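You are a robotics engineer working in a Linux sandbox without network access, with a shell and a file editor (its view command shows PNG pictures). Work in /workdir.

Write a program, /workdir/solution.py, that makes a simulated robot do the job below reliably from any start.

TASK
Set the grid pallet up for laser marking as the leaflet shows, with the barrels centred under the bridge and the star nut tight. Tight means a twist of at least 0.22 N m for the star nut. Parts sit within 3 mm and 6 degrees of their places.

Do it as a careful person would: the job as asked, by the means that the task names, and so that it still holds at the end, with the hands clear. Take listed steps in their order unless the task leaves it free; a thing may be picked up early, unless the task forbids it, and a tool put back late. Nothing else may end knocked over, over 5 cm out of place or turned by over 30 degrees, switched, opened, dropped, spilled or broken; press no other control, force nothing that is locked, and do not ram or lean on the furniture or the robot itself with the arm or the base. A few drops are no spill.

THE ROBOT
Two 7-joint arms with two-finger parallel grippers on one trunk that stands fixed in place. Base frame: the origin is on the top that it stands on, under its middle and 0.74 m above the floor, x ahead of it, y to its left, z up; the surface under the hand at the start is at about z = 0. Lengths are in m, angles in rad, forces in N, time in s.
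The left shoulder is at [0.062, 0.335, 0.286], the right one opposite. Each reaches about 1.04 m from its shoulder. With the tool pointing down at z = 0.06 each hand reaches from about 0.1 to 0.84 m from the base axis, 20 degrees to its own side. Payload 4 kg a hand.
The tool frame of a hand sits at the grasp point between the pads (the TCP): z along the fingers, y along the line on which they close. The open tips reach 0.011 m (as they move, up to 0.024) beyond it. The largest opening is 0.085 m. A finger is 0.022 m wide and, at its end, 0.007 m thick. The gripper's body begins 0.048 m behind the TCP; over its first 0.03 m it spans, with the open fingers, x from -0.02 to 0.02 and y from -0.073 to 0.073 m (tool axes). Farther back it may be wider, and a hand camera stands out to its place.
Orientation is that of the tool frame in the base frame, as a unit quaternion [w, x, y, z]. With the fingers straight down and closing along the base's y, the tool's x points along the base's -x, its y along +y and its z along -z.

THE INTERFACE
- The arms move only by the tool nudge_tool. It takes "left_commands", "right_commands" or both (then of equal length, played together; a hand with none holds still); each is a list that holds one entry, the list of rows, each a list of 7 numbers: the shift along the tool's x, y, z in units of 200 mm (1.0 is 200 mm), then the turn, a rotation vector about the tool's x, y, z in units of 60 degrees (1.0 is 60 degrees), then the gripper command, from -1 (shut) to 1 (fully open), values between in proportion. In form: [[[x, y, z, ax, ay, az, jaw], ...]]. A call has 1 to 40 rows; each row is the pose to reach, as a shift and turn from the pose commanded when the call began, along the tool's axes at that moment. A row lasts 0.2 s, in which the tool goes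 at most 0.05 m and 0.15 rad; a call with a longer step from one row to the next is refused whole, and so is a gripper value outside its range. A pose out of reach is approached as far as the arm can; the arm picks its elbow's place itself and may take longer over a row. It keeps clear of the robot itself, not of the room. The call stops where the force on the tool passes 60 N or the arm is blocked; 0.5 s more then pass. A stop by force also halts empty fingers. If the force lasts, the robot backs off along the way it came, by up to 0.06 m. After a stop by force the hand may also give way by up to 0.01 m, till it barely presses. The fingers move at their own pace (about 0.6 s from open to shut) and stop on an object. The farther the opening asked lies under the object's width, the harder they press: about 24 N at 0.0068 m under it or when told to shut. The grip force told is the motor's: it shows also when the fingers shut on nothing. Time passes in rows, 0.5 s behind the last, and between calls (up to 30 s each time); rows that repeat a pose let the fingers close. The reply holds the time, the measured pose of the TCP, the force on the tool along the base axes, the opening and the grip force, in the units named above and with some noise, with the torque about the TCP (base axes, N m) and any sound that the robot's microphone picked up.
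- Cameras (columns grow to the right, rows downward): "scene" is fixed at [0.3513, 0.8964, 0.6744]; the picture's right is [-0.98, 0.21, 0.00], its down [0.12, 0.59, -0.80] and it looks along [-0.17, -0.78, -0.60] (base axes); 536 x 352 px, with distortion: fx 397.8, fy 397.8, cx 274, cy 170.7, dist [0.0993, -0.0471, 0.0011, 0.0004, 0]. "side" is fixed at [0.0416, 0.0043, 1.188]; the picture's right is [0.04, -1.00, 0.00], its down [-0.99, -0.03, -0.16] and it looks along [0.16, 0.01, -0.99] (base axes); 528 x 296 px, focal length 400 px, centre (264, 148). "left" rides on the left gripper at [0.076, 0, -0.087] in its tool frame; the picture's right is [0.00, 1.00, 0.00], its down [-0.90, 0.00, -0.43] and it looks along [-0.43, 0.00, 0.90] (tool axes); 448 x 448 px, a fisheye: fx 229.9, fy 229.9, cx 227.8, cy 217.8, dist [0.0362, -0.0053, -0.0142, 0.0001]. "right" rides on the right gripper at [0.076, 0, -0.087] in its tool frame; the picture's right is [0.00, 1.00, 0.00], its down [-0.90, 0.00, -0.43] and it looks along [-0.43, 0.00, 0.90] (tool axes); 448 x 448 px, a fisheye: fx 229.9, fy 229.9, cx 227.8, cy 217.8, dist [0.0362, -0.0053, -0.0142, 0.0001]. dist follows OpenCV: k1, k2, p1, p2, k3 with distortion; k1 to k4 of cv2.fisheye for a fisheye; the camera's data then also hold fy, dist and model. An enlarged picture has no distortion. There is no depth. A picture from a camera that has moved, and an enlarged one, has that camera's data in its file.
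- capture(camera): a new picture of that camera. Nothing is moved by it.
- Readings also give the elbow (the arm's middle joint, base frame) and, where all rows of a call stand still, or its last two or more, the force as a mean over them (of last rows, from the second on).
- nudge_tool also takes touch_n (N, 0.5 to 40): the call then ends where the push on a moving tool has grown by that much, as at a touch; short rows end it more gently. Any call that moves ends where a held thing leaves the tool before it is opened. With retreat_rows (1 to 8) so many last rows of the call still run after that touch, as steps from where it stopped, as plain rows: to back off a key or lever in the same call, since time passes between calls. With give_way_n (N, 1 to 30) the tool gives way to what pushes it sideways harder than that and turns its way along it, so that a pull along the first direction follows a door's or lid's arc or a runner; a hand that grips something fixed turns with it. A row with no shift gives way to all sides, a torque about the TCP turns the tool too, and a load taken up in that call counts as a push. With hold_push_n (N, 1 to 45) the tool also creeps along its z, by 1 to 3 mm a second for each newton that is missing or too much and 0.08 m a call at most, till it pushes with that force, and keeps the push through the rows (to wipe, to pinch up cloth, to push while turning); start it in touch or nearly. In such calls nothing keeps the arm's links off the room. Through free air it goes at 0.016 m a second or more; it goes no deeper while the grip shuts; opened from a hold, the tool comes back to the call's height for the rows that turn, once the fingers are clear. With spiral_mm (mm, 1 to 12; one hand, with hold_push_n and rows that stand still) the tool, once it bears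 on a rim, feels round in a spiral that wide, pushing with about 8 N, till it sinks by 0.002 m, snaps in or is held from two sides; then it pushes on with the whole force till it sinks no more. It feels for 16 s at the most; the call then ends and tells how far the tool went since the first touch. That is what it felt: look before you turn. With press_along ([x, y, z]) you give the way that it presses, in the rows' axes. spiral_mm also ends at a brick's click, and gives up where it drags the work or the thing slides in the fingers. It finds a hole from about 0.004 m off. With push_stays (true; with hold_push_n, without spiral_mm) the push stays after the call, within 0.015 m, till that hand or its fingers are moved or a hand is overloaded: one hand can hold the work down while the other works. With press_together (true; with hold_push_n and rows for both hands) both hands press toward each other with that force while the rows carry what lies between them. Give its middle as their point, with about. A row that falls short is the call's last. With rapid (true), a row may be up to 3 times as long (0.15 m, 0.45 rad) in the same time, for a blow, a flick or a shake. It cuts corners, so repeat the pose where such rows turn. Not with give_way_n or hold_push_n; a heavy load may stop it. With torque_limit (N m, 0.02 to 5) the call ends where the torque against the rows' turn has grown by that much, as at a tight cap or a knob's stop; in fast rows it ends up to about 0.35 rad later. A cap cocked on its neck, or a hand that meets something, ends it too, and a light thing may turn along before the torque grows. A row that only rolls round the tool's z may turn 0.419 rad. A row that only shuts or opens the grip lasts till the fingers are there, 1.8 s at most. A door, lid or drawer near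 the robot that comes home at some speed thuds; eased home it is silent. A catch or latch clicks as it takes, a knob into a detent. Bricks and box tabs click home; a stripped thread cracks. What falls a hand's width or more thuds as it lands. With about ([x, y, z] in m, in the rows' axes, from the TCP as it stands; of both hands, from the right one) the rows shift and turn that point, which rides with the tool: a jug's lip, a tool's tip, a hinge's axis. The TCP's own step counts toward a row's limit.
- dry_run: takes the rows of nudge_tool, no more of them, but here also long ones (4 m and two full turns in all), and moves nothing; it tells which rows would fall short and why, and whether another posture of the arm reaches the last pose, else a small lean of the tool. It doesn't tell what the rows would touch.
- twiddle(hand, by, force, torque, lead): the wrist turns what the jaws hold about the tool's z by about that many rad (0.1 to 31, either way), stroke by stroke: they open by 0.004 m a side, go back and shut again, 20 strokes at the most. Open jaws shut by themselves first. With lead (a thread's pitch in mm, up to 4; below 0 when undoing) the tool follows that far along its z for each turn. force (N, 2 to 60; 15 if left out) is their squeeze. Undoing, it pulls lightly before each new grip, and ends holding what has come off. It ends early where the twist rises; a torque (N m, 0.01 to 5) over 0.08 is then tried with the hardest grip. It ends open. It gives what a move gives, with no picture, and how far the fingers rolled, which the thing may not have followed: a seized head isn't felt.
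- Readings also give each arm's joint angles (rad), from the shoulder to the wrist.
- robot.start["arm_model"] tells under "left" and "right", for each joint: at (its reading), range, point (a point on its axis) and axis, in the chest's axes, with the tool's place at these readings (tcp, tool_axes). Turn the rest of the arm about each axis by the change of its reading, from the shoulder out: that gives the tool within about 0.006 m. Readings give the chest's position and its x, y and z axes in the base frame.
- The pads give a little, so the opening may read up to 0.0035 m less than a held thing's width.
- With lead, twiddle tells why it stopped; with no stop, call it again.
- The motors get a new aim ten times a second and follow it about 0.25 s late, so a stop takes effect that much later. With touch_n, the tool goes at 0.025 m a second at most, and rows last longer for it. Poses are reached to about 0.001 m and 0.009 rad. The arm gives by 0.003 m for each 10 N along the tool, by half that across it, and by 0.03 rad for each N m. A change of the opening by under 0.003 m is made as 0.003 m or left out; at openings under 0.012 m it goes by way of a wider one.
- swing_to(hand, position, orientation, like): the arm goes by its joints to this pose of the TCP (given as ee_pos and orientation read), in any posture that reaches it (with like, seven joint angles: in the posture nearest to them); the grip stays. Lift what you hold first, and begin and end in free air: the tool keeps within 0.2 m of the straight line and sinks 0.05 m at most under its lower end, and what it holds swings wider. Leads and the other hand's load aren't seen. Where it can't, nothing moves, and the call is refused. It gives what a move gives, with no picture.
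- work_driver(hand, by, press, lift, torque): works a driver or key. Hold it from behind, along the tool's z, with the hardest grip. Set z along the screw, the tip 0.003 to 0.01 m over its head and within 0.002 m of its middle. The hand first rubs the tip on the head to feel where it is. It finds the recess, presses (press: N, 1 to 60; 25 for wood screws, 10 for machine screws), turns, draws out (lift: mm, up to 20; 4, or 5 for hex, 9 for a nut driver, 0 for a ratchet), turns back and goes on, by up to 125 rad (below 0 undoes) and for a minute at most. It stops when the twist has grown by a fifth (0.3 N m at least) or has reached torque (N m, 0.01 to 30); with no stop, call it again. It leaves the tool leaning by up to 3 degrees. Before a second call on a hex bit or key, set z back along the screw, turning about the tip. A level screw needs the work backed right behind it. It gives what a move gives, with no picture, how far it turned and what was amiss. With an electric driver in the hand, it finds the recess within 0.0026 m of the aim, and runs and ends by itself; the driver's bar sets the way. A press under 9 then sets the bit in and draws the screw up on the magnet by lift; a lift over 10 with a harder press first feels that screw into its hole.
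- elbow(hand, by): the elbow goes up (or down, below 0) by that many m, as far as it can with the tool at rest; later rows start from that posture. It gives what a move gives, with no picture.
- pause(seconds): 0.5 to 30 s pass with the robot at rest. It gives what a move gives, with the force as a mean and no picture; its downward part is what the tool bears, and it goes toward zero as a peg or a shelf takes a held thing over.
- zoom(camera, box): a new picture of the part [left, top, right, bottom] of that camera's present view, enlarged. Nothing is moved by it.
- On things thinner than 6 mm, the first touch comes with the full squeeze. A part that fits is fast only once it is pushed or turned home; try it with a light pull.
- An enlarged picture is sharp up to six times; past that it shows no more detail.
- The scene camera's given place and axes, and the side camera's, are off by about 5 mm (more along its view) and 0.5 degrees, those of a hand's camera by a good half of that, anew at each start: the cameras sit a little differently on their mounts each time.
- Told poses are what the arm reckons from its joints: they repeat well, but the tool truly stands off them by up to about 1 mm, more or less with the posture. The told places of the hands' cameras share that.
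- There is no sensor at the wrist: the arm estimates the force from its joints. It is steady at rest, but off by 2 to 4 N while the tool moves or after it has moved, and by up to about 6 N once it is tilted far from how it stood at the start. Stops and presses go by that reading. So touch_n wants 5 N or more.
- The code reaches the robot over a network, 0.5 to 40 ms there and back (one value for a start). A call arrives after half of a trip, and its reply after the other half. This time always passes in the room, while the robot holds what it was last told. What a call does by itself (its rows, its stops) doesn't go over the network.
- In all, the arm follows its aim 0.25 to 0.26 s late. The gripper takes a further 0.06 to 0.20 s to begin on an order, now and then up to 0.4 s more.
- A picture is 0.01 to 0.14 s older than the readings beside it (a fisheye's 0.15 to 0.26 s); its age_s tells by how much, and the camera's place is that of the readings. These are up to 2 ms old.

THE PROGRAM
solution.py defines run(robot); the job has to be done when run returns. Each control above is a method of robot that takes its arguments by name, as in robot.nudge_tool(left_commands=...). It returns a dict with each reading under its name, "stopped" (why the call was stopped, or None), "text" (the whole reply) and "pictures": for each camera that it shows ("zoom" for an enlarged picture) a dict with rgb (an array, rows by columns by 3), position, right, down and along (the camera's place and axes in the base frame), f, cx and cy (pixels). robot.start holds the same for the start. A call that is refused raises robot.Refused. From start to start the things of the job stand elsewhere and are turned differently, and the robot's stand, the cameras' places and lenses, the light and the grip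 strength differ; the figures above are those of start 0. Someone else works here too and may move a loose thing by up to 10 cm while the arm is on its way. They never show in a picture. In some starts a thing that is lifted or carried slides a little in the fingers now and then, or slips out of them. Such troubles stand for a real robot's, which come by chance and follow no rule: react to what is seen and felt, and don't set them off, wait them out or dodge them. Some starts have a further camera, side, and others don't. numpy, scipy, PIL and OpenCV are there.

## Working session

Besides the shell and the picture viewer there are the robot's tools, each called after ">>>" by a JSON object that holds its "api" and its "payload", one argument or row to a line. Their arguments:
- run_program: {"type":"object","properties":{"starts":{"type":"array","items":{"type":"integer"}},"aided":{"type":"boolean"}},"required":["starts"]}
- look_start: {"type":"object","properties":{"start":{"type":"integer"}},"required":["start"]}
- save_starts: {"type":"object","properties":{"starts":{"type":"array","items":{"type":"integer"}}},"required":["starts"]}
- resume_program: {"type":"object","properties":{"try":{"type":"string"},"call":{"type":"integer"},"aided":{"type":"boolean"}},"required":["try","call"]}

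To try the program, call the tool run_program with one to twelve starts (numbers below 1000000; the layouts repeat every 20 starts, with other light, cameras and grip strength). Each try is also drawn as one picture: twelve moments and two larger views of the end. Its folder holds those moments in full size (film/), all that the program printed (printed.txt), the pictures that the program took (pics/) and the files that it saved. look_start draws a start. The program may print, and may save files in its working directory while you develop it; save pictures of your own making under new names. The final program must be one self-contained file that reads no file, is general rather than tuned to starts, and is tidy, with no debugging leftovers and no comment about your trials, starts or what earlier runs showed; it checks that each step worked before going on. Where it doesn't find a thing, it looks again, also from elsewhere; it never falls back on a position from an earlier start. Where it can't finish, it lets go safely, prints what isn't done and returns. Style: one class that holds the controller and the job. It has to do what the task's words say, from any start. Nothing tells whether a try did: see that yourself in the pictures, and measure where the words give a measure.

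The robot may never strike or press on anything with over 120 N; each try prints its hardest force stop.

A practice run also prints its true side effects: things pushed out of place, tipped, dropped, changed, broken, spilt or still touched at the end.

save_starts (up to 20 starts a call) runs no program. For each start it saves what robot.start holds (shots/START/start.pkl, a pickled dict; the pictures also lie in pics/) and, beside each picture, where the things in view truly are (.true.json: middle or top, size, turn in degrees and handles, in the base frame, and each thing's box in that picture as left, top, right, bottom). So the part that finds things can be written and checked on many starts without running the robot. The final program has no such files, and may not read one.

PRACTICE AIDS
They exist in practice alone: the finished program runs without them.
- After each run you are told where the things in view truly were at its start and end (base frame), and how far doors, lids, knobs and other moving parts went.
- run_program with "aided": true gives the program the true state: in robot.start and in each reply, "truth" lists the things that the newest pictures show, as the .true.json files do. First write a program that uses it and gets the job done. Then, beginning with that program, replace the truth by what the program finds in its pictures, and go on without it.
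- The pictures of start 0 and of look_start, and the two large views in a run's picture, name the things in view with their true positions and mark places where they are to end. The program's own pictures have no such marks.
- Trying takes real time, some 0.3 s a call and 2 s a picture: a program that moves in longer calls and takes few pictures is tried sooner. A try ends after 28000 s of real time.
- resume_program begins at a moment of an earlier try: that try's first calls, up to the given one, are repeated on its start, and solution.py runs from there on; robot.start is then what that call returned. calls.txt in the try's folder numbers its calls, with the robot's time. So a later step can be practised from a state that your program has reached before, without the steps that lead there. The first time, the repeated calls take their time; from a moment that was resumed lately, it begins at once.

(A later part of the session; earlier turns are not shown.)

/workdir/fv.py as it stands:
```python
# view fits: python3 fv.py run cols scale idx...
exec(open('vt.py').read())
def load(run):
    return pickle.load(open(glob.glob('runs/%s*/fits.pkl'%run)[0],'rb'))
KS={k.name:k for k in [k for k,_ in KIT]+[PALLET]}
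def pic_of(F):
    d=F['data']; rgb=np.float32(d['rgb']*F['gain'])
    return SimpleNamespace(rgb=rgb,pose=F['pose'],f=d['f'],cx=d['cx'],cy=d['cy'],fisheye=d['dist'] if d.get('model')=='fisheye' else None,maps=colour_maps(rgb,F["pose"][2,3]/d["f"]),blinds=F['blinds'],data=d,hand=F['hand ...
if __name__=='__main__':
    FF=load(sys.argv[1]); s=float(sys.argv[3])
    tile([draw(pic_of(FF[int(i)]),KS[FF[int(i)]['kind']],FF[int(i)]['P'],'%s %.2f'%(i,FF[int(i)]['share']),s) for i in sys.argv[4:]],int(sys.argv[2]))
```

```bash
cd /workdir && sed -n 1,420p src/d_job.py
```

```text
# ----------------------------------------------------------------------------------------- job

CRUISE = 0.16                   # height of the TCP on its way over the bench
OPEN = 0.085
LEANS = either_way(0.12, 0.25, 0.4, 0.6, 0.8)
LOOKOUTS = [(0.0, 0.36), (-0.6, 0.42), (-1.15, 0.3), (1.1, 0.3)]    # outward bearing and radius


def hover(pose):
    """Where the hand stands to look at what it takes or has left at this pose."""
    return shift(z=0.035) @ pose @ shift(z=-0.04)


def lifted(pose, height):
    return shift(z=max(height - pose[2, 3], 0.0)) @ pose


def lean_of(pose):
    return np.arctan2(-pose[2, 0], -pose[2, 2])


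def alike(kind, pose, period=None):
    """All poses in which a part sits as it does in this one."""
    poses = [pose @ turn("z", yaw) for yaw in np.arange(0, 2 * np.pi - 0.01, period or kind.period)]
    if kind is PIN:
        poses += [other @ shift(z=0.03) @ turn("x", np.pi) for other in poses]
    return poses


class PalletJob:
    """Drives the two arms and sets the pallet up."""

    def __init__(self, robot):
        self.robot = robot
        self.readings = dict(robot.start)
        model = robot.start["arm_model"]
        axes = [*model["left"]["point"][1::2], model["left"]["tcp"]]
        self.links = np.linalg.norm(np.diff(axes, axis=0), axis=1)
        self.shoulder = {hand: np.add([*model[hand]["point"][0][:2], 0],
                                      robot.start["chest position"]) for hand in HANDS}
        self.opening = {hand: OPEN for hand in HANDS}
        self.correction = {hand: np.eye(4) for hand in HANDS}     # of the told camera pose
        self.gain = {hand: np.ones(3) for hand in HANDS}          # white balance
        self.pallet = {}            # its pose, as each hand finds it
        self.tall = [rod((0, 0, 0), (0, 0, 0.05), 0.05), rod((0, 0, 0.09), (-0.16, 0, 0.73), 0.025),
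                     (shift(-0.012, 0, 0.085), (0.088, 0.03, 0.01), 0.0)]
        self.tall += [rod(point * (1, 1, 0), point, 0.052) for point in self.shoulder.values()]
        self.low = []               # boxes of the pallet, its stud, the rack and the tray
        self.keep_out = [rod(point * (1, 1, 0), point, 0.064)      # where no loose part can lie
                         for point in self.shoulder.values()]
        self.things = []
        self.held = None

    # ------------------------------------------------------------------------------------ arms

    def call(self, control, **arguments):
        reply = getattr(self.robot, control)(**arguments)
        self.readings.update(reply)
        return reply

    def tool(self, hand):
        pose = shift(*self.readings[hand + "_ee_pos"])
        pose[:3, :3] = Rotation.from_quat(np.roll(self.readings[hand + "_orientation"], -1)).as_matrix()
        return pose

    def wrist(self, pose):
        return pose[:3, 3] - self.links[2] * pose[:3, 2]

    def posture(self, hand, pose):
        """Bearing, lift, bend and the three wrist angles that give this pose with the elbow up."""
        upper, fore, _ = self.links
        reach = self.wrist(pose) - self.shoulder[hand]
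        bend = np.arccos(np.clip((reach @ reach - upper ** 2 - fore ** 2) / (2 * upper * fore), -1, 1))
        bearing = np.arctan2(reach[1], reach[0])
        lift = (np.arctan2(np.hypot(*reach[:2]), reach[2])
                - np.arctan2(fore * np.sin(bend), upper + fore * np.cos(bend)))
        rest = turn("y", -lift - bend) @ turn("z", -bearing) @ pose @ turn("z", np.pi)
        return np.array([bearing, lift, bend, np.arctan2(rest[1, 2], rest[0, 2]),
                         np.arccos(rest[2, 2]), np.arctan2(rest[2, 1], -rest[2, 0])])

    def joint_room(self, hand, pose):
        """How far the joint nearest to the end of its range is from it."""
        _, _, bend, roll, pitch, spin = self.posture(hand, pose)
        return min(2.5 - bend, bend - 0.3, 2.0 - pitch, pitch - 0.15, 2.9 - abs(roll), 2.9 - abs(spin))

    def elbow(self, hand, pose):
        bearing, lift = self.posture(hand, pose)[:2]
        return self.shoulder[hand] + apply(turn("z", bearing) @ turn("y", lift), (0, 0, self.links[0]))

    def arm_rods(self, hand, pose):
        elbow, wrist = self.elbow(hand, pose), self.wrist(pose)
        return [rod(self.shoulder[hand], elbow, 0.055), rod(elbow, wrist, 0.055),
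                rod(wrist, pose[:3, 3], 0.1)]

    def on_bench(self, but=None):
        """Boxes of all that lies on the bench."""
        return self.low + [box for thing in self.things if thing is not but and thing is not self.held
                           for box in boxes_of(thing.kind, thing.pose)]

    def obstacles(self, hand, but=None):
        """What this hand must keep clear of while the other one is parked."""
        parked = self.arm_rods(OTHER[hand], self.lookout(OTHER[hand], -1))
        return packed(self.tall + parked + self.on_bench(but))

    def balls(self, hand):
        """Balls in the tool frame that fill the hand and the part in it."""
        if not self.held:
            return hand_balls(self.opening[hand])
        kind = self.held.kind
        grid = itertools.product(*[np.linspace(-half, half, int(half / 0.008) + 2) for half in kind.half])
        load = apply(np.linalg.inv(self.held.grip), kind.middle + np.array(list(grid)))
        return np.vstack([hand_balls(kind.width), np.c_[load, np.zeros(len(load))]])

    def gaps(self, hand, poses, balls, obstacles):
        """Room left between each obstacle, the bench last, and the hand and forearm at these poses."""
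        centres = []
        for pose in poses:
            centres += [apply(pose, balls[:, :3]),
                        np.linspace(self.wrist(pose), self.elbow(hand, pose), 4)]
        centres = np.vstack(centres)
        radii = np.tile(np.r_[balls[:, 3], np.full(4, 0.05)], len(poses))
        room = box_distance(centres, obstacles) - 1.3 * radii[:, None]
        return np.r_[room.min(axis=0), (centres[:, 2] - 1.5 * radii)[radii > 0.01].min()]

    def lookout(self, hand, index):
        """A pose high over the bench; the last of them is the hand's parking place."""
        bearing, radius = LOOKOUTS[index]
        bearing *= SIDE[hand]
        x, y = self.shoulder[hand][:2] + radius * np.array([np.cos(bearing), np.sin(bearing)])
        return hand_pose((x, y, 0.3), bearing)

    def swing(self, hand, pose):
        """Goes to a pose by the joints, which brings the elbow up."""
        bearing, lift, bend, roll, pitch, spin = self.posture(hand, pose)
        side = SIDE[hand]
        self.call("swing_to", hand=hand, position=pose[:3, 3].tolist(),
                  orientation=np.roll(Rotation.from_matrix(pose[:3, :3]).as_quat(), 1).tolist(),
                  like=[-side * bearing, lift, 0.0, bend, side * roll, pitch, side * spin])

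    def follow(self, hand, poses, **options):
        """Plays poses as rows; tells whether they ran to their end."""
        for first in range(0, len(poses), 40):
            tool = self.tool(hand)
            rows = [[*(step_between(tool, pose) / np.repeat([0.2, np.pi / 3], 3)).tolist(),
                     2 * self.opening[hand] / OPEN - 1] for pose in poses[first:first + 40]]
            if self.call("nudge_tool", **{hand + "_commands": [rows]}, **options)["stopped"]:
                return False
        return True

    def slide(self, hand, goal, pace=0.02, **options):
        """Goes straight to a pose, by `pace` a row."""
        start = self.tool(hand)
        step = step_between(start, goal)
        count = int(max(np.linalg.norm(step[:3]) / pace, np.linalg.norm(step[3:]) / 0.1)) + 1
        return self.follow(hand, start @ twist(np.linspace(0, step, count + 1)[1:]), **options)

    def settle(self, hand, goal, within=0.0003):
        """Goes to a pose nearby and works off what the sticking joints miss it by."""
        self.slide(hand, goal, 0.01)
        for tries in range(12):
            tool = self.tool(hand)
            miss = step_between(tool, goal)
            if max(apart(tool, goal), 0.06 * np.linalg.norm(miss[3:])) < within * (1 + tries / 12):
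                break
            self.follow(hand, [tool @ twist(0.6 * miss)])

    def lower(self, hand, height, pace, force):
        """Goes straight down to a height, or until it meets this force; gives the way left."""
        tool = self.tool(hand)
        self.slide(hand, shift(z=height - tool[2, 3]) @ tool, pace, touch_n=force)
        return self.tool(hand)[2, 3] - height

    def set_jaws(self, hand, width):
        self.opening[hand] = min(width, OPEN)
        self.follow(hand, [self.tool(hand)] * 2)

    def arc(self, hand, start, goal, inward):
        """Poses round the shoulder from one pose to another, bowed inward."""
        def polar(pose):
            x, y, _ = self.wrist(pose) - self.shoulder[hand]
            bearing = np.arctan2(y, x)
            return bearing, np.hypot(x, y), heading(turn("z", -bearing) @ pose), lean_of(pose)

        ends, poses = np.array([polar(start), polar(goal)]), []
        for share in np.linspace(0, 1, 25)[1:-1]:
            bearing, radius, yaw, lean = ends[0] + share * (ends[1] - ends[0])
            radius = max(radius - min(2 * np.sin(np.pi * share), 1.0) * inward, min(radius, 0.27))
            wrist = self.shoulder[hand] + (radius * np.cos(bearing), radius * np.sin(bearing), 0)
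            pose = hand_pose(wrist, bearing + yaw, lean) @ shift(z=self.links[2])
            poses.append(shift(z=-pose[2, 3]) @ pose)
        return [start, *poses, goal]

    def raised(self, hand, way, least):
        """The way at such heights that the hand and its load pass over all that lies on the bench."""
        balls, heights = self.balls(hand), []
        bench = packed(self.on_bench() + [(shift(z=-1), (2, 2, 1.02), 0.0)])
        for pose in way:
            pose = lifted(pose, least)
            while (box_distance(apply(pose, balls[:, :3]), bench).min(axis=1) - balls[:, 3]).min() < 0.018:
                pose = shift(z=0.005) @ pose
            heights.append(pose[2, 3])
        along = np.r_[0, np.cumsum([apart(a, b) for a, b in zip(way, way[1:])])]
        slopes = np.array(heights) - 0.6 * np.maximum(np.abs(along - along[:, None]) - 0.03, 0)
        return [lifted(pose, height) for pose, height in zip(way, slopes.max(axis=1))]

    def travel(self, hand, goal):
        """Rises, goes round what is in the way and comes down to a pose; tells whether it got there."""
        other = OTHER[hand]
        if apart(self.tool(other), self.lookout(other, -1)) > 0.02 and self.pallet:
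            self.park(other)
        start, obstacles = self.tool(hand), self.obstacles(hand)
        near = apart(start, goal) < 0.015 and np.linalg.norm(step_between(start, goal)[3:]) < 0.2
        best = -np.inf, []
        for least, inward in itertools.product([0.04] * bool(self.held) + [CRUISE, 0.24, 0.32],
                                               (0, 0.06, 0.14, -0.08)):
            if near or best[0] > 0.01:
                break
            way = self.raised(hand, self.arc(hand, start, goal, inward), least)
            room = min(self.gaps(hand, way[1:-1], self.balls(hand), obstacles).min(),
                       0.02 + min(self.joint_room(hand, pose) for pose in way) / 5)
            best = max(best, (room - 0.01 * least, way), key=lambda option: option[0])
        way = [start] + best[1] + [goal]
        steps = np.array([step_between(a, b) for a, b in zip(way, way[1:])])
        pace = 0.024 if self.held else 0.036
        rows = np.r_[0, np.cumsum(np.maximum(np.linalg.norm(steps[:, :3], axis=1) / pace,
                                             np.linalg.norm(steps[:, 3:], axis=1) / 0.125) + 1e-6)]
        count = int(rows[-1]) + 3
        speed = np.minimum(np.minimum(np.arange(count), np.arange(count)[::-1]) + 1, 3)
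        places = np.interp(np.cumsum(speed) / speed.sum() * rows[-1], rows, np.arange(len(way)))
        legs = np.minimum(places.astype(int), len(steps) - 1)
        done = self.follow(hand, [way[leg] @ twist(steps[leg] * (place - leg))
                                  for leg, place in zip(legs, places)])
        return done and np.linalg.norm(step_between(self.tool(hand), goal)[:3]) < 0.006

    def park(self, hand):
        self.travel(hand, self.lookout(hand, -1))

    # --------------------------------------------------------------------------------- looking

    def picture(self, hand, data):
        """A picture with its camera's true pose and colours, and with what blocks its view."""
        pose = np.eye(4)
        pose[:3] = np.c_[data["right"], data["down"], data["along"], data["position"]]
        if "tool" not in data:
            data["tool"], data["width"] = self.tool(hand), self.readings[hand + "_width"]
        rgb = np.float32(data["rgb"] * self.gain[hand])
        return SimpleNamespace(
            hand=hand, data=data, rgb=rgb, maps=colour_maps(rgb), f=data["f"], cx=data["cx"],
            cy=data["cy"], fisheye=data["dist"] if data.get("model") == "fisheye" else None,
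            pose=pose @ self.correction[hand],
            blinds=finger_boxes(data["tool"], data["width"]) + self.tall)

    def look(self, hand, points=None):
        """A picture of the hand's camera, enlarged round the points if there are any."""
        self.call("pause", seconds=0.5)
        if points is None:
            return self.picture(hand, dict(self.robot.capture(camera=hand)["pictures"][hand]))
        view = self.first_views[hand]
        pixels = project(view, apply(view.data["tool"] @ np.linalg.inv(self.tool(hand)), points))
        size = np.array(view.rgb.shape[1::-1]) - 1
        low, high = np.clip(pixels.min(axis=0), 0, size), np.clip(pixels.max(axis=0), 0, size)
        half = np.clip(max(high - low) / 2 + 8, 38, 150)
        middle = np.clip((low + high) / 2, half, size - half)
        box = [int(value) for value in (*(middle - half), *(middle + half))]
        return self.picture(hand, dict(self.robot.zoom(camera=hand, box=box)["pictures"]["zoom"]))

    def look_round(self):
        """Pictures of the whole bench."""
        pictures = []
        for hand in HANDS:
            for index in range(len(LOOKOUTS)):
                self.travel(hand, self.lookout(hand, index))
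                pictures.append(self.look(hand))
        return pictures

    def look_about(self, point, height, points=None):
        """Pictures of one place from three sides, taken from as near to it as a hand gets."""
        options = []
        for hand in HANDS:
            x, y = point[:2] - self.shoulder[hand][:2]
            bearing, obstacles = np.arctan2(y, x), self.obstacles(hand)
            for radius in np.arange(0.3, 0.75, 0.02):
                above = apply(turn("z", bearing), (radius, 0, height)) + self.shoulder[hand] * (1, 1, 0)
                poses = [hand_pose(above, bearing + yaw) for yaw in (-1.9, 0.0, 1.9)]
                room = min(self.gaps(hand, poses, hand_balls(OPEN), obstacles).min() - 0.005,
                           min(self.joint_room(hand, pose) for pose in poses))
                options.append((abs(radius - np.hypot(x, y)) + 0.05 * radius + 100 * max(-room, 0),
                                hand, poses))
        _, hand, poses = min(options, key=lambda option: option[0])
        self.opening[hand] = OPEN
        if self.posture(hand, self.tool(hand))[5] * self.posture(hand, poses[0])[5] < 0:
            poses.reverse()
        pictures = []
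        for pose in poses:
            self.travel(hand, pose)
            pictures.append(self.look(hand, points))
        return pictures

    def find_bench(self):
        """Finds the pallet, the leaflet and the parts, and calibrates the cameras."""
        self.first_views = {hand: self.picture(hand, dict(self.robot.start["pictures"][hand]))
                            for hand in HANDS}
        for hand in HANDS:
            self.swing(hand, self.lookout(hand, 0))
        pictures = self.look_round()
        places = search(pictures, [PALLET], (0.35, 0.0), (0.3, 0.5), 0.003)
        if not places:
            raise RuntimeError("the pallet was not found")
        pallet = places[0][2]
        x, y = pallet[:2, 3]
        for picture in pictures:
            picture.blinds += boxes_of(PALLET, pallet)
        places = search(pictures, [LEAFLET], (x + 0.2, y), (0.15, 0.5), 0.003)
        self.tall.append((shift(x + 0.375, y, 0.5), (0.02, 1.0, 0.5), 0.0))      # the wall
        for _, _, leaflet in places[:1]:
            self.tall.append((leaflet @ turn("y", 0.5) @ shift(z=0.15), (0, 0.21, 0.15), 0.003))
            self.keep_out.append((leaflet @ shift(0.1), (0.1, 0.21, 0.05), 0.003))
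        self.low += boxes_of(PALLET, pallet)
        for hand in HANDS[::-1]:
            self.calibrate(hand, pallet)
        self.low = boxes_of(PALLET, self.pallet["left"])
        self.keep_out.append((self.pallet["left"], PALLET.half + (0, -0.02, 0.05), 0.0))
        pictures = [self.picture(picture.hand, picture.data) for picture in pictures]
        for kind in (RACK, TRAY):
            for _, _, pose in search(pictures, [kind], (x - 0.04, y), (0.33, 0.58), 0.003):
                if self.vacant(kind, pose):
                    self.low += boxes_of(kind, pose)
                    break
        self.find_parts(pictures)

    def calibrate(self, hand, pallet):
        """Looks at the hole grid from several sides for the camera's true pose and the pallet's."""
        bearing = np.arctan2(*(pallet[:3, 3] - self.shoulder[hand])[1::-1])
        views = []
        for yaw, height in ((-1.9, 0.22), (-1.2, 0.115), (1.9, 0.115), (1.2, 0.22)):
            self.travel(hand, hand_pose((*pallet[:2, 3], height), bearing + yaw) @ shift(-0.04))
            picture = self.look(hand, apply(pallet, HOLES * (1.1, 1.1, 1)))
            seen, share = fit(picture, PALLET, pallet, pallet, (0.014, 0.014, 0, 0, 0, 0.06),
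                              (0.02, 0.02, 0.02, 0.03, 0.03, 0.1))
            if share > 0.35:
                views.append((picture, seen))
        if len(views) < 2:
            raise RuntimeError("the pallet's holes could not be made out")

        def misses(guess):
            grid = apply(shift(*guess[6:8]) @ turn("z", guess[8]), HOLES)
            result = [guess[:3] / 0.004, guess[3:6] / 0.006]
            for picture, seen in views:
                camera = picture.pose @ twist(guess[:6])
                rays = apply(np.linalg.inv(picture.pose) @ seen, HOLES) @ camera[:3, :3].T
                met = camera[:3, 3] + rays * (TOP - camera[2, 3]) / rays[:, 2:]
                result.append((met - grid)[:, :2].ravel() / MM)
            return np.concatenate(result)

        best = least_squares(misses, np.r_[np.zeros(6), pallet[:2, 3], heading(pallet)], x_scale=MM).x
        self.correction[hand] = twist(best[:6])
        self.pallet[hand] = shift(*best[6:8]) @ turn("z", best[8])
        face = np.median([colour_at(picture, apply(seen, HOLES + (0.015, 0.015, 0)))
                          for picture, seen in views], axis=(0, 1))
        self.gain[hand] = face.mean() / face
        rings = np.stack([circle(9, 20, *at) for at in GRID])
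        tints = []
        for picture, seen in views:
            red, _, blue = np.moveaxis(colour_at(picture, apply(seen, rings)).mean(axis=1), -1, 0)
            tints.append(np.log(red / blue))
        self.by_tint = HOLES[np.argsort(np.median(tints, axis=0))]      # from blue to red

    def vacant(self, kind, pose):
        """Whether a thing could lie here, beside all that is known."""
        boxes = self.keep_out + self.low + self.tall
        boxes += [box for thing in self.things for box in boxes_of(thing.kind, thing.pose)]
        return box_distance(apply(pose, [kind.middle]), packed(boxes)).min() > min(kind.half) - MM

    def find_parts(self, pictures, centre=None, reach=(0.33, 0.58)):
        """Adds the parts that are missing from the list and that these pictures show."""
        centre = self.pallet["left"][:2, 3] - (0.04, 0) if centre is None else centre
        for kind, count in KIT:
            missing = count - sum(thing.kind is kind for thing in self.things)
            for _, _, pose in search(pictures, [kind], centre, reach) if missing else []:
                if missing and self.vacant(kind, pose):
                    self.things.append(SimpleNamespace(kind=kind, pose=pose, placed=False))
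                    missing -= 1

    def measure(self, hand, thing, span=0.008):
        """Takes a close look at a part; tells whether it lies about where it was thought to."""
        kind = thing.kind
        middle = shift(*apply(thing.pose, kind.middle))
        picture = self.look(hand, apply(thing.pose, (kind.corners - kind.middle) * 1.2 + kind.middle))
        picture.blinds += [box for other in self.things if other is not thing
                           for box in boxes_of(other.kind, other.pose)]
        picture.blinds += boxes_of(PALLET, shift(z=-0.002) @ self.pallet[hand])
        yaw = 0 if kind is PIN and thing.pose[2, 2] > 0.9 else min(0.008 / max(kind.half), 0.3)
        pose, share = fit(picture, kind, thing.pose, middle, (span, span, 0, 0, 0, yaw),
                          (0.02, 0.02, 0.0002, 0.002, 0.002, yaw + 0.001))
        if share > 0.4:
            thing.pose = pose
        return share > 0.4

    # -------------------------------------------------------------------------------- planning

    def cost(self, hand, pose, kind, openings, obstacles):
        """How awkward it is to take or leave a part at this pose, and the best opening for it."""
        way = [pose, shift(z=0.012) @ pose, shift(z=0.035) @ pose, hover(pose),
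               lifted(pose, CRUISE), lifted(hover(pose), CRUISE)]
        room = min(self.joint_room(hand, pose) for pose in way[:1] + way[3:])
        if room < 0:
            return np.inf, None
        best = np.inf, None
        for rank, extra in enumerate(openings):
            width = kind.width + extra
            gaps = np.minimum(self.gaps(hand, way, hand_balls(width), obstacles),
                              self.gaps(hand, way[:1], hand_balls(kind.width), obstacles))
            crowding = (np.clip(1 - gaps / 0.01, 0, 1) ** 2).sum() + 3000 * max(-gaps.min(), 0)
            best = min(best, (crowding + 0.4 * rank, width))
            if crowding < 0.4:
                break
        return best[0] + max(1 - room / 0.4, 0) ** 2, best[1]

    def grips(self, thing):
```

```bash
cd /workdir && sed -n '421,$p' src/d_job.py; cat dbg.py build.sh lg.sh ed.py
```

```text
        """Tool poses in which the pads hold a part, each with a cost for being lopsided."""
        kind, pose = thing.kind, thing.pose
        middle, bottom = apply(pose, kind.middle), apply(pose, kind.corners)[:, 2].min()
        yaws = heading(pose) + np.arange(0, 2 * np.pi - 0.01, kind.period)
        floors, offsets = kind.floors, kind.offsets
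        if kind is PIN and pose[2, 2] < 0.9:
            yaws = heading(pose @ turn("y", -np.pi / 2)) + np.array([0, np.pi])
            floors, offsets = [0.0], either_way(0.008)
        for yaw, lean, offset, floor in itertools.product(yaws, LEANS, offsets, floors):
            pad = max(bottom + floor, 0.0008) + 0.006 * np.cos(lean) + 0.011 * abs(np.sin(lean))
            tool = (hand_pose((middle[0] + offset * np.cos(yaw), middle[1] + offset * np.sin(yaw), pad),
                              yaw, lean) @ shift(z=0.006 - tip_reach(kind.width)))
            yield 3 * abs(lean) + 40 * abs(offset) + 150 * (floor - floors[0]), tool

    def best_release(self, hand, kind, grip, goals, obstacles):
        """The cheapest way to bring a part, held so, to one of these poses: (cost, pose, opening)."""
        best = np.inf, None, None
        for goal in goals:
            pose = goal @ grip
            if pose[2, 2] < -0.3 and best[0] > 0.05:
                cost, opening = self.cost(hand, pose, kind, (0.012, 0.006), obstacles)
                cost += 0.1 * abs(self.posture(hand, pose)[5]) + abs(lean_of(pose))
                if cost < best[0]:
                    best = cost, goal, opening
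        return best

    def plan(self, thing, goals, upright=False):
        """The cheapest way to move a part to one of the goals, which are given for each hand."""
        kind, picks = thing.kind, []
        obstacles = {hand: self.obstacles(hand, but=thing) for hand in HANDS}
        grips = sorted(self.grips(thing), key=lambda grip: grip[0])
        best = SimpleNamespace(cost=np.inf)
        for (cost, pose), hand in itertools.product(grips, HANDS):
            if cost > best.cost or upright and abs(lean_of(pose)) > 0.05:
                continue
            taking, opening = self.cost(hand, pose, kind, (0.02, 0.012, 0.006), obstacles[hand])
            away = step_between(self.tool(hand), hover(pose))
            cost += taking + 0.5 * min(np.linalg.norm(away[:3]), 0.6) + 0.1 * np.linalg.norm(away[3:])
            if cost < best.cost:
                grip = np.linalg.inv(thing.pose) @ pose
                leaving, goal, _ = self.best_release(hand, kind, grip, goals[hand], obstacles[hand])
                if cost + leaving < best.cost:
                    best = SimpleNamespace(cost=cost + leaving, hand=hand, pick=pose, grip=grip,
                                           opening=opening, goal=goal)
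        return best

    def free_spots(self, thing):
        """Poses on the bare mat, near a part, from which it is easy to take."""
        kind, boxes = thing.kind, self.obstacles("left", but=thing)
        points = np.array([(x, self.pallet["left"][1, 3] + y, 0.015)
                           for x in np.arange(0.12, 0.53, 0.02) for y in np.arange(-0.46, 0.47, 0.02)])
        room = box_distance(points, boxes).min(axis=1) - max(kind.half[:2])
        reach = np.min([np.abs(np.hypot(*(points - point)[:, :2].T) - 0.44)
                        for point in self.shoulder.values()], axis=0)
        merit = (np.minimum(room, 0.05) - np.maximum(reach - 0.16, 0)
                 - 0.05 * np.hypot(*(points - thing.pose[:3, 3])[:, :2].T))
        return alike(kind, shift(*points[merit.argmax(), :2], -kind.corners[:, 2].min()), np.pi / 8)

    # -------------------------------------------------------------------------------- handling

    def holds(self, hand, kind):
        return -0.005 < self.readings[hand + "_width"] - kind.width < 0.003

    def lose(self, hand, thing):
        """Strikes a part from the list and looks for it round where it was."""
        self.things = [other for other in self.things if other is not thing]
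        self.held = None
        self.opening[hand] = OPEN
        self.travel(hand, lifted(self.tool(hand), 0.2))
        self.find_parts([self.look(hand)], thing.pose[:2, 3], (0.2, 0.2))

    def take(self, thing, place):
        """Goes to a part, measures it and grips it; gives the plan for it, or None."""
        kind, measured = thing.kind, None
        for _ in range(5):
            goals = {hand: alike(kind, self.pallet[hand] @ place) for hand in HANDS}
            plan = self.plan(thing, goals, upright=kind is NUT)
            plan.final = True
            if plan.cost > 6:
                detour = self.plan(thing, dict.fromkeys(HANDS, self.free_spots(thing)))
                detour.final = False
                plan = detour if detour.cost + 4 < plan.cost else plan
            if plan.cost == np.inf:
                raise RuntimeError(f"the {kind.name} is out of reach")
            hand, above = plan.hand, hover(plan.pick)
            miss = step_between(self.tool(hand), above)
            if measured == hand and np.linalg.norm(miss[:3]) < 0.02 and np.linalg.norm(miss[3:]) < 0.4:
                break
            self.opening[hand] = min(kind.width + 0.03, OPEN)
            self.travel(hand, above)
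            measured = hand
            if not self.measure(hand, thing):
                self.lose(hand, thing)
                return None
        self.opening[hand] = plan.opening
        top = apply(thing.pose, kind.corners)[:, 2].max()
        clear = shift(z=max(top - plan.pick[2, 3] + 0.034, 0.012)) @ plan.pick
        self.settle(hand, clear, 0.0006)
        if self.lower(hand, plan.pick[2, 3], 0.003, 8) < 0.003:
            thing.grip = np.linalg.inv(thing.pose) @ self.tool(hand)
            self.set_jaws(hand, 0.0)
            if self.holds(hand, kind):
                self.held = thing
                self.measure_grip(hand, lifted=False)
                return plan
            self.set_jaws(hand, plan.opening)
        self.slide(hand, shift(z=0.04) @ self.tool(hand))
        return None

    def measure_grip(self, hand, lifted=True):
        """Sees how the held part sits in the fingers; once lifted, it may have slid and tilted."""
        tool, kind = self.tool(hand), self.held.kind
        expected = tool @ np.linalg.inv(self.held.grip)
        corners = apply(expected, (kind.corners - kind.middle) * 1.1 + kind.middle)
        picture = self.look(hand, np.vstack([corners, corners - (0, 0, 0.008 * lifted)]))
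        pads = shift(*apply(tool, (0, 0, tip_reach(kind.width) - 0.006))) @ turn("z", heading(tool))
        span, trust = (0.003, 0.002, 0, 0, 0, 0), (0.003, 0.002, 0.0001, 0.002, 0.002, 0.005)
        if lifted:
            span, trust = (0.004, 0.001, 0.008, 0, 0.15, 0), (0.0005, 0.001, 0.003, 0.002, 0.015, 0.005)
        pose, share = fit(picture, kind, expected, pads, span, trust)
        if share > 0.3:
            self.held.grip = np.linalg.inv(pose) @ tool

    def measure_goal(self, hand, goal):
        """Where a goal on the pallet is, by the holes that the camera sees round the held part."""
        pallet = self.pallet[hand]
        near = HOLES[np.hypot(*(apply(pallet, HOLES) - goal[:3, 3])[:, :2].T) < 0.07]
        picture = self.look(hand, apply(pallet, near))
        picture.blinds += boxes_of(self.held.kind, self.tool(hand) @ np.linalg.inv(self.held.grip))
        picture.blinds += [box for thing in self.things if thing.placed
                           for box in boxes_of(thing.kind, thing.pose)]
        seen, share = fit(picture, PALLET, pallet, shift(*goal[:3, 3]), (0.002, 0.002, 0, 0, 0, 0),
                          (0.002, 0.002, 0.001, 0.003, 0.003, 0.01))
        return seen @ np.linalg.inv(pallet) @ goal if share > 0.3 else goal

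    def set_down(self, plan, rims):
        """Carries the held part over its goal and lowers it by touch; tells whether it got there.

        `rims` are the heights over the goal at which the part may catch on what it goes into or onto.
        """
        hand, thing = plan.hand, self.held
        entry = max(rims, default=0.005)
        slack = 0.01 if thing.kind is NUT else min(rims, default=0.016) / 2
        self.slide(hand, shift(z=0.02) @ self.tool(hand), 0.008)
        if self.holds(hand, thing.kind):
            self.travel(hand, shift(z=entry + 0.02) @ plan.goal @ thing.grip)
        for _ in range(4):
            if not self.holds(hand, thing.kind):
                return False
            self.measure_grip(hand)
            goal = self.measure_goal(hand, plan.goal) if plan.final else plan.goal
            seat = goal @ thing.grip
            self.settle(hand, shift(z=entry + 0.006) @ seat)
            if not self.holds(hand, thing.kind):
                return False
            over = self.lower(hand, seat[2, 3] - 0.005, 0.002, 6) - 0.005
            if over > slack and all(abs(over - rim) > 0.005 for rim in rims):
                over = self.lower(hand, seat[2, 3] - 0.005, 0.002, 14) - 0.005
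            elif over > slack:
                tool = self.tool(hand)
                self.follow(hand, [tool] * 2, hold_push_n=10, spiral_mm=3,
                            press_along=(-tool[2, :3]).tolist())
                over = self.lower(hand, seat[2, 3] - 0.005, 0.002, 6) - 0.005
            if over < slack:
                thing.pose = goal
                return self.holds(hand, thing.kind)
            self.slide(hand, shift(z=entry + 0.02 - over) @ self.tool(hand), 0.005)
        raise RuntimeError(f"the {thing.kind.name} does not go into its place")

    def let_go(self, hand, thing):
        """Opens the fingers as far as there is room and backs off to look."""
        tool = self.tool(hand)
        opening = self.cost(hand, tool, thing.kind, (0.012, 0.006), self.obstacles(hand))[1]
        self.set_jaws(hand, opening or thing.kind.width + 0.006)
        self.held = None
        self.slide(hand, shift(z=0.035) @ tool, 0.01)
        self.opening[hand] = min(thing.kind.width + 0.03, OPEN)
        self.slide(hand, hover(tool))

    def tighten(self, hand):
        """Screws the held nut down; tells whether its twist rose to the torque asked."""
        for _ in range(6):
            stop = self.call("twiddle", hand=hand, by=31, torque=0.33, lead=1.25)["stopped"]
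            if stop:
                return "torque" in stop
        return False

    def put(self, kind, place, rims):
        """Brings a part of this kind to a place on the pallet."""
        for _ in range(8):
            loose = [thing for thing in self.things if thing.kind is kind and not thing.placed]
            if not loose:
                self.find_parts(self.look_round())
                continue
            thing = loose[0]
            plan = self.take(thing, place)
            if plan is None:
                continue
            if not self.set_down(plan, rims if plan.final else []):
                thing.pose = self.tool(plan.hand)
                self.lose(plan.hand, thing)
                continue
            if kind is NUT and plan.final:
                self.tighten(plan.hand)
            self.let_go(plan.hand, thing)
            goal = thing.pose
            if not self.measure(plan.hand, thing, 0.004):
                self.lose(plan.hand, thing)
            elif plan.final and apart(goal @ shift(*kind.middle), thing.pose @ shift(*kind.middle)) < 0.002:
                thing.placed = True
                return
        raise RuntimeError(f"the {kind.name} could not be put in its place")

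    def steps(self):
        """The leaflet's steps as (kind, place on the pallet, heights of the rims on its way in)."""
        blue, red = self.by_tint[:2], self.by_tint[-2:]
        vee, nest = (shift(*pair.mean(axis=0)) @ turn("z", np.arctan2(*(pair[1] - pair[0])[1::-1]))
                     for pair in (red, blue))
        stud = apply(self.pallet["left"], red.mean(axis=0))
        self.low.append(rod(stud, (*stud[:2], STUD_TOP - 0.004), 0.004))
        steps = [(PIN, shift(*hole) @ shift(z=-0.012), [0.012]) for hole in (*red, *blue)]
        steps += [(VEE, vee, [STUD_TOP - TOP, 0.018]), (NEST, nest, [0.018]),
                  (TAG, nest @ shift(z=0.022), [])]
        steps += [(BARREL, vee @ shift(x, 0, 0.033) @ turn("z", np.pi / 2), []) for x in (0.03, -0.03)]
        return steps + [(BRIDGE, vee @ shift(z=0.033), [STUD_TOP - TOP - 0.042]),
                        (NUT, vee @ shift(z=0.052), [STUD_TOP - TOP - 0.052])]

    def run(self):
        try:
            self.find_bench()
            for step in self.steps():
                self.put(*step)
        except (RuntimeError, self.robot.Refused) as trouble:
            print("Not done:", trouble)
        for hand in HANDS:
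            self.park(hand)


def run(robot):
    PalletJob(robot).run()

# ===== dev only
import pickle as _pk, time as _tm, sys as _sys
np.set_printoptions(precision=1,suppress=True,linewidth=200)
_J=[None]; _FITS=[]; _TRUTH={}
_F=open('log.txt','w')
def _log(*a): print('%6.1f'%_J[0].readings['clock'],*a,file=_F,flush=True)
def _yaw(P): return np.degrees(heading(P))
def _desc(k,P): return '%s yaw %.1f tilt %.1f'%(apply(P,k.middle)*1e3,_yaw(P),np.degrees(np.arccos(np.clip(P[2,2],-1,1))))
def _true(k,P,tr):
    tr=[t for t in tr or [] if t['name']==k.name]
    if not tr: return ''
    t=min(tr,key=lambda t:np.linalg.norm(apply(P,k.middle)-t['centre']))
    return '| true %s yaw %s tilt %s'%(np.array(t['centre'])*1e3,t['yaw'],t['tilt'])
_fit0=fit
def fit(picture,kind,guess,frame,span,trust):
    t=_tm.process_time(); P,sh=_fit0(picture,kind,guess,frame,span,trust)
    st=step_between(frame,P@np.linalg.inv(guess)@frame)*1e3
    _log('   fit#%d'%len(_FITS),kind.name[-6:],'share %.2f'%sh,'step',st,'' if kind is PALLET else _desc(kind,P)+_true(kind,P,_TRUTH.get('t')))
    _FITS.append(dict(data=picture.data,pose=picture.pose,gain=_J[0].gain[picture.hand],blinds=picture.blinds,kind=kind.name,guess=guess,frame=frame,span=span,trust=trust,P=P,share=sh,truth=_TRUTH.get('t'),hand=picture.hand,clock=_J[0].readings['clock']))
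    return P,sh
class _R:
    def __init__(s,r): s.r=r; s.start=r.start; s.Refused=r.Refused
    def __getattr__(s,n):
        def f(**kw):
            r=getattr(s.r,n)(**kw)
            if r.get('truth') and n in('zoom','capture'): _TRUTH['t']=r['truth']['things'] if isinstance(r['truth'],dict) else r['truth']
            o={k:v for k,v in kw.items() if 'commands' not in k and k not in('position','orientation','like')}
            if n=='twiddle' or 'spiral_mm' in kw: h=kw.get('hand') or ('left' if 'left_commands' in kw else 'right'); _log('  ',n,np.array(r[h+'_ee_pos'])*1e3,'F',r[h+'_wrist_force'],'w %.1f'%(r[h+'_width']*1e3),(r['stopped'] or '')[:75],[(k[-14:],v) for k,v in r.items() if 'since' in k or 'rolled' in k or 'sound' in k])
            elif n=='nudge_tool' and (r['stopped'] or 'touch_n' in kw or 'sound' in r['text'].lower()):
                h='left' if 'left_commands' in kw else 'right'
                _log('   nudge',o,'->',(r['stopped'] or '').replace('stopped in ','').replace('the force on the tool changed by as much as was asked','TOUCH').split(';')[0],np.array(r[h+'_ee_pos'])*1e3,'F',r[h+'_wrist_force'],'w %.1f'%(r[h+'_width']*1e3),[l for l in r['text'].split('\n') if 'sound' in l.lower()] or '')
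            return r
        return f
def _wrap(name,after):
    f0=getattr(PalletJob,name)
    def f(s,*a,**k):
        t=_tm.process_time(); r=f0(s,*a,**k); after(s,a,k,r,_tm.process_time()-t); return r
    setattr(PalletJob,name,f)
_wrap('plan',lambda s,a,k,r,t:_log('  plan',a[0].kind.name,'cost %.1f'%r.cost,*( (r.hand,'lean %.2f'%lean_of(r.pick),'open %d'%(r.opening*1e3),'grip',r.grip[:3,3]*1e3,'q7 %.1f'%s.posture(r.hand,r.pick)[5],'%.1f'%s.posture(r.hand,r.goal@r.grip)[5]) if r.cost<np.inf else ()),'t %.1f'%t))
_wrap('find_parts',lambda s,a,k,r,t:_log('parts',' '.join('%s%s%s'%(x.kind.name.split()[-1][:2],np.int32(apply(x.pose,x.kind.middle)*1e3),'' if x.pose[2,2]>.9 else 'L') for x in s.things if not x.placed)))
_wrap('travel',lambda s,a,k,r,t:(r and np.linalg.norm(s.elbow(a[0],a[1])-s.readings[a[0]+'_elbow'])<0.2) or _log('  TRAVEL',a[0],r,step_between(s.tool(a[0]),a[1])*1e3,'elbow off %.2f'%np.linalg.norm(s.elbow(a[0],a[1])-s.readings[a[0]+'_elbow'])))
_wrap('settle',lambda s,a,k,r,t:_log('   settle',step_between(s.tool(a[0]),a[1])*1e3))
_wrap('lower',lambda s,a,k,r,t:_log('   lower left %.1f'%(r*1e3)))
_wrap('set_jaws',lambda s,a,k,r,t:_log('   jaws %.1f -> %.1f'%(a[1]*1e3,s.readings[a[0]+'_width']*1e3),'N',s.readings[a[0]+'_finger_force']))
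_wrap('put',lambda s,a,k,r,t:_log('PUT',a[0].name,'cpu %.0f'%t))
_lose0=PalletJob.lose
def _lose(s,hand,thing,*a,**k):
    _log('LOST',thing.kind.name,'held' if s.held else 'not held','tool',s.tool(hand)[:3,3]*1e3); r=_lose0(s,hand,thing,*a,**k)
    _log('   truth',[(np.int32(np.array(t['centre'])*1e3).tolist(),t['yaw'],t['tilt']) for t in _TRUTH.get('t') or [] if t['name']==thing.kind.name]); return r
PalletJob.lose=_lose
def run(robot):
    j=PalletJob(_R(robot)); _J[0]=j
    try: j.run()
    except Exception:
        import traceback; traceback.print_exc(file=_sys.stdout)
    _pk.dump(_FITS,open('fits.pkl','wb'))
#!/bin/bash
cd /workdir; cat src/a_head.py src/b_parts.py src/c_vision.py src/d_job.py > solution.py
[ "$1" = final ] || cat dbg.py $1 >> solution.py
python3 -c "import ast;ast.parse(open('solution.py').read())"; wc -l solution.py
#!/bin/bash
# lg.sh run from to
f=$(ls /workdir/runs/$1/log.txt); awk -v a=${2:-0} -v b=${3:-99999} '$1+0>=a && $1+0<=b' $f | grep -v -E "settle|jaws|lower left" | sed -E "s/ +/ /g; s/\[ /[/g; s/\{'touch_n': ([0-9]+)\}/t\1/; s/ \((left|right) hand\)//; s/ t [0-9.]+$//" | cut -c1-${4:-210}
class Ed:
    def __init__(s,f): s.f=f; s.s=open(f).read()
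    def rep(s,a,b,cnt=1):
        assert s.s.count(a)==cnt,(a,s.s.count(a)); s.s=s.s.replace(a,b)
    def between(s,a,b,new):
        assert s.s.count(a)==1,(a,s.s.count(a))
        i=s.s.index(a); j=s.s.index(b,i); s.s=s.s[:i]+new+s.s[j:]
    def save(s): open(s.f,'w').write(s.s)
```

View /workdir/start0/pics/000_scene.png

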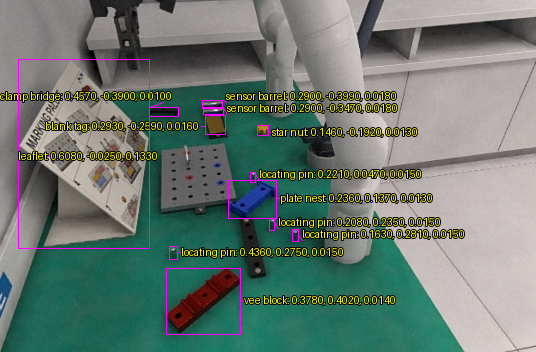

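```bash
cd /workdir; cat x_drop.py; cat vc.py; cat dd.py; ls shots | head -30; ls runs | tail -20
```

```text
def run(robot):
    j=PalletJob(_R(robot)); _J[0]=j; D=[]
    seed=int(abs(robot.start['left_ee_pos'][0])*1e4); rng=np.random.default_rng(seed)
    try:
        j.find_bench(); steps=j.steps()
        m=[0,1,4,6,7,9][seed%6]; _log('M',m)
        for i,(kind,place,rims) in enumerate(steps):
            if i<m: j.put(kind,place,rims); continue
            loose=[t for t in j.things if t.kind is kind and not t.placed]
            if not loose: continue
            thing=loose[0]; plan=j.take(thing,place)
            if plan is None: continue
            hand=plan.hand
            j.slide(hand,shift(z=0.02)@j.tool(hand),0.008)
            goal=shift(z=max(rims,default=.005)+0.02)@plan.goal@thing.grip
            f0=j.follow; dist=rng.choice([0,0.03,0.06,0.1,0.2])
            def f(hand,poses,**o):
                k=next(i for i,p in enumerate(poses) if apart(p,goal)<=dist+1e-4)
                tool=j.tool(hand); poses=poses[:k+3][-40:] if k+3<=40 else None
                if poses is None: return f0(hand,[tool])
                rows=[[*(step_between(tool,p)/np.repeat([.2,np.pi/3],3)).tolist(),-1 if i<k-1 else 1] for i,p in enumerate(poses)]
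                j.call('nudge_tool',**{hand+'_commands':[rows]}); return False
            if apart(j.tool(j.held and OTHER[hand]),j.lookout(OTHER[hand],-1))>0.02: j.park(OTHER[hand])
            j.follow=f; j.travel(hand,goal); j.follow=f0
            j.set_jaws(hand,OPEN); at=j.tool(hand)[:3,3]; j.held=None; j.things=[t for t in j.things if t is not thing]
            P=j.look_about(at,0.16); tr=[t for t in _TRUTH['t'] if t['name']==kind.name]
            old=[apply(t.pose,t.kind.middle) for t in j.things if t.kind is kind]+[d['true']['centre'] for d in D if d['kind']==kind.name]
            tr=[t for t in tr if all(np.linalg.norm(np.array(t['centre'])-o)>0.008 for o in old)]
            if not tr: _log('DROP',kind.name,'not seen'); continue
            t=min(tr,key=lambda t:np.linalg.norm(t['centre']-at)); c=np.array(t['centre'])
            _log('DROP',kind.name,dist,'from',at*1e3,'to',(c-j.pallet[hand][:3,3])*1e3,'moved %.0f'%(np.hypot(*(c-at)[:2])*1e3),t['yaw'],t['tilt'])
            r=np.linalg.norm(kind.half)+0.01
            Z=j.look_about(c,0.13,c+np.array(list(itertools.product((-r,r),(-r,r),(0,)))))
            pk=lambda p:dict(data=p.data,pose=p.pose,gain=j.gain[p.hand],blinds=p.blinds,hand=p.hand)
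            D.append(dict(kind=kind.name,at=at,true=t,all=_TRUTH['t'],wide=[pk(p) for p in P],zoom=[pk(p) for p in Z],pallet=j.pallet[P[0].hand],things=[(x.kind.name,x.pose,x.placed) for x in j.things]))
    except Exception:
        import traceback; traceback.print_exc(file=_sys.stdout)
    _pk.dump(D,open('drops.pkl','wb'))
exec(open('/workdir/dd.py').read())
from multiprocessing import Pool
def desc(k,P): return '%s t%d'%(np.int32(apply(P,k.middle)*1e3),np.degrees(np.arccos(np.clip(P[2,2],-1,1))))
def one(i):
    d=DR[i]; k=KS[d['kind']]; c=np.array(d['true']['centre']); t0=time.process_time()
    pal=d['pallet']; stud=apply(pal,(.02,-.04,0))
    known=boxes_of(PALLET,shift(z=-.001)@pal)+[rod(stud,stud+(0,0,.081),.004)]+[b for n,P,pl in d['things'] for b in boxes_of(KS[n],P)]
    Z=[pic_of(z) for z in d['zoom']]
    for p in Z: p.blinds=p.blinds+[b for b in known if np.linalg.norm(b[0][:2,3]-c[:2])<.12+max(b[1])]
    rng=np.random.default_rng(i)
    W=[pic_of(z) for z in d['wide']]
    sol=packed(known); over=packed([(pal,PALLET.half+(.02,0,1),0.)])
    C=[(s,P) for s,P in search(W,k,[shift(z=z)@r for r in k.rests for z in (0,.02,.04)],d['at'][:2],(.18,.18)) if box_distance(apply(P,[k.middle]),sol).min()>min(k.half)-.003 and (apply(P,k.corners)[:,2].min()<.01 or box_distance(apply(P,[k.middle]),over).min()<0)]
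    E=[np.hypot(*(apply(P,k.middle)-c)[:2]) for s,P in C]; n=next((j for j,e in enumerate(E) if e<.015),-1)
    st='cand %d/%.2f e%.0f best %.2f'%(n,C[n][0],E[n]*1e3,C[0][0]) if C else 'none'
    Q,sh=locate(Z,k,apply(C[n][1],k.middle) if n>=0 else c,sol); res=sorted(locate.found,key=lambda r:-r[0]); err=np.linalg.norm(apply(Q,k.middle)-c)*1e3
    return '%2d %-6s t%d | err %.0f %s'%(i,k.name[-6:],d['true']['tilt'],err,' | '.join('%.2f %.2f%s'%(s,sh,desc(k,Q).split(']')[1]) for s,sh,Q in res[:2]))+' '+st+' cpu %.0f'%(time.process_time()-t0),[draw(p,k,Q,str(i),.4) for p in Z[:2]]
if __name__=='__main__':
    R=Pool(2).map(one,[int(a) for a in sys.argv[1:]] or range(len(DR)))
    for r in R: print(r[0])
    if len(R)<13: tile([im for r in R for im in r[1]],6)
exec(open('fv.py').read().split("if __name__")[0])
DR=[d for f in sorted(glob.glob('runs/017_*/drops.pkl')) for d in pickle.load(open(f,'rb'))]
0
1
10
11
12
13
14
15
16
17
18
19
2
3
4
5
6
7
8
9
012_start0
013_start1
013_start16
013_start5
014_start1
014_start16
015_start1
015_start16
016_start2
016_start4
016_start6
016_start7
016_start8
016_start9
017_start0
017_start14
017_start16
017_start2
017_start4
017_start8
```

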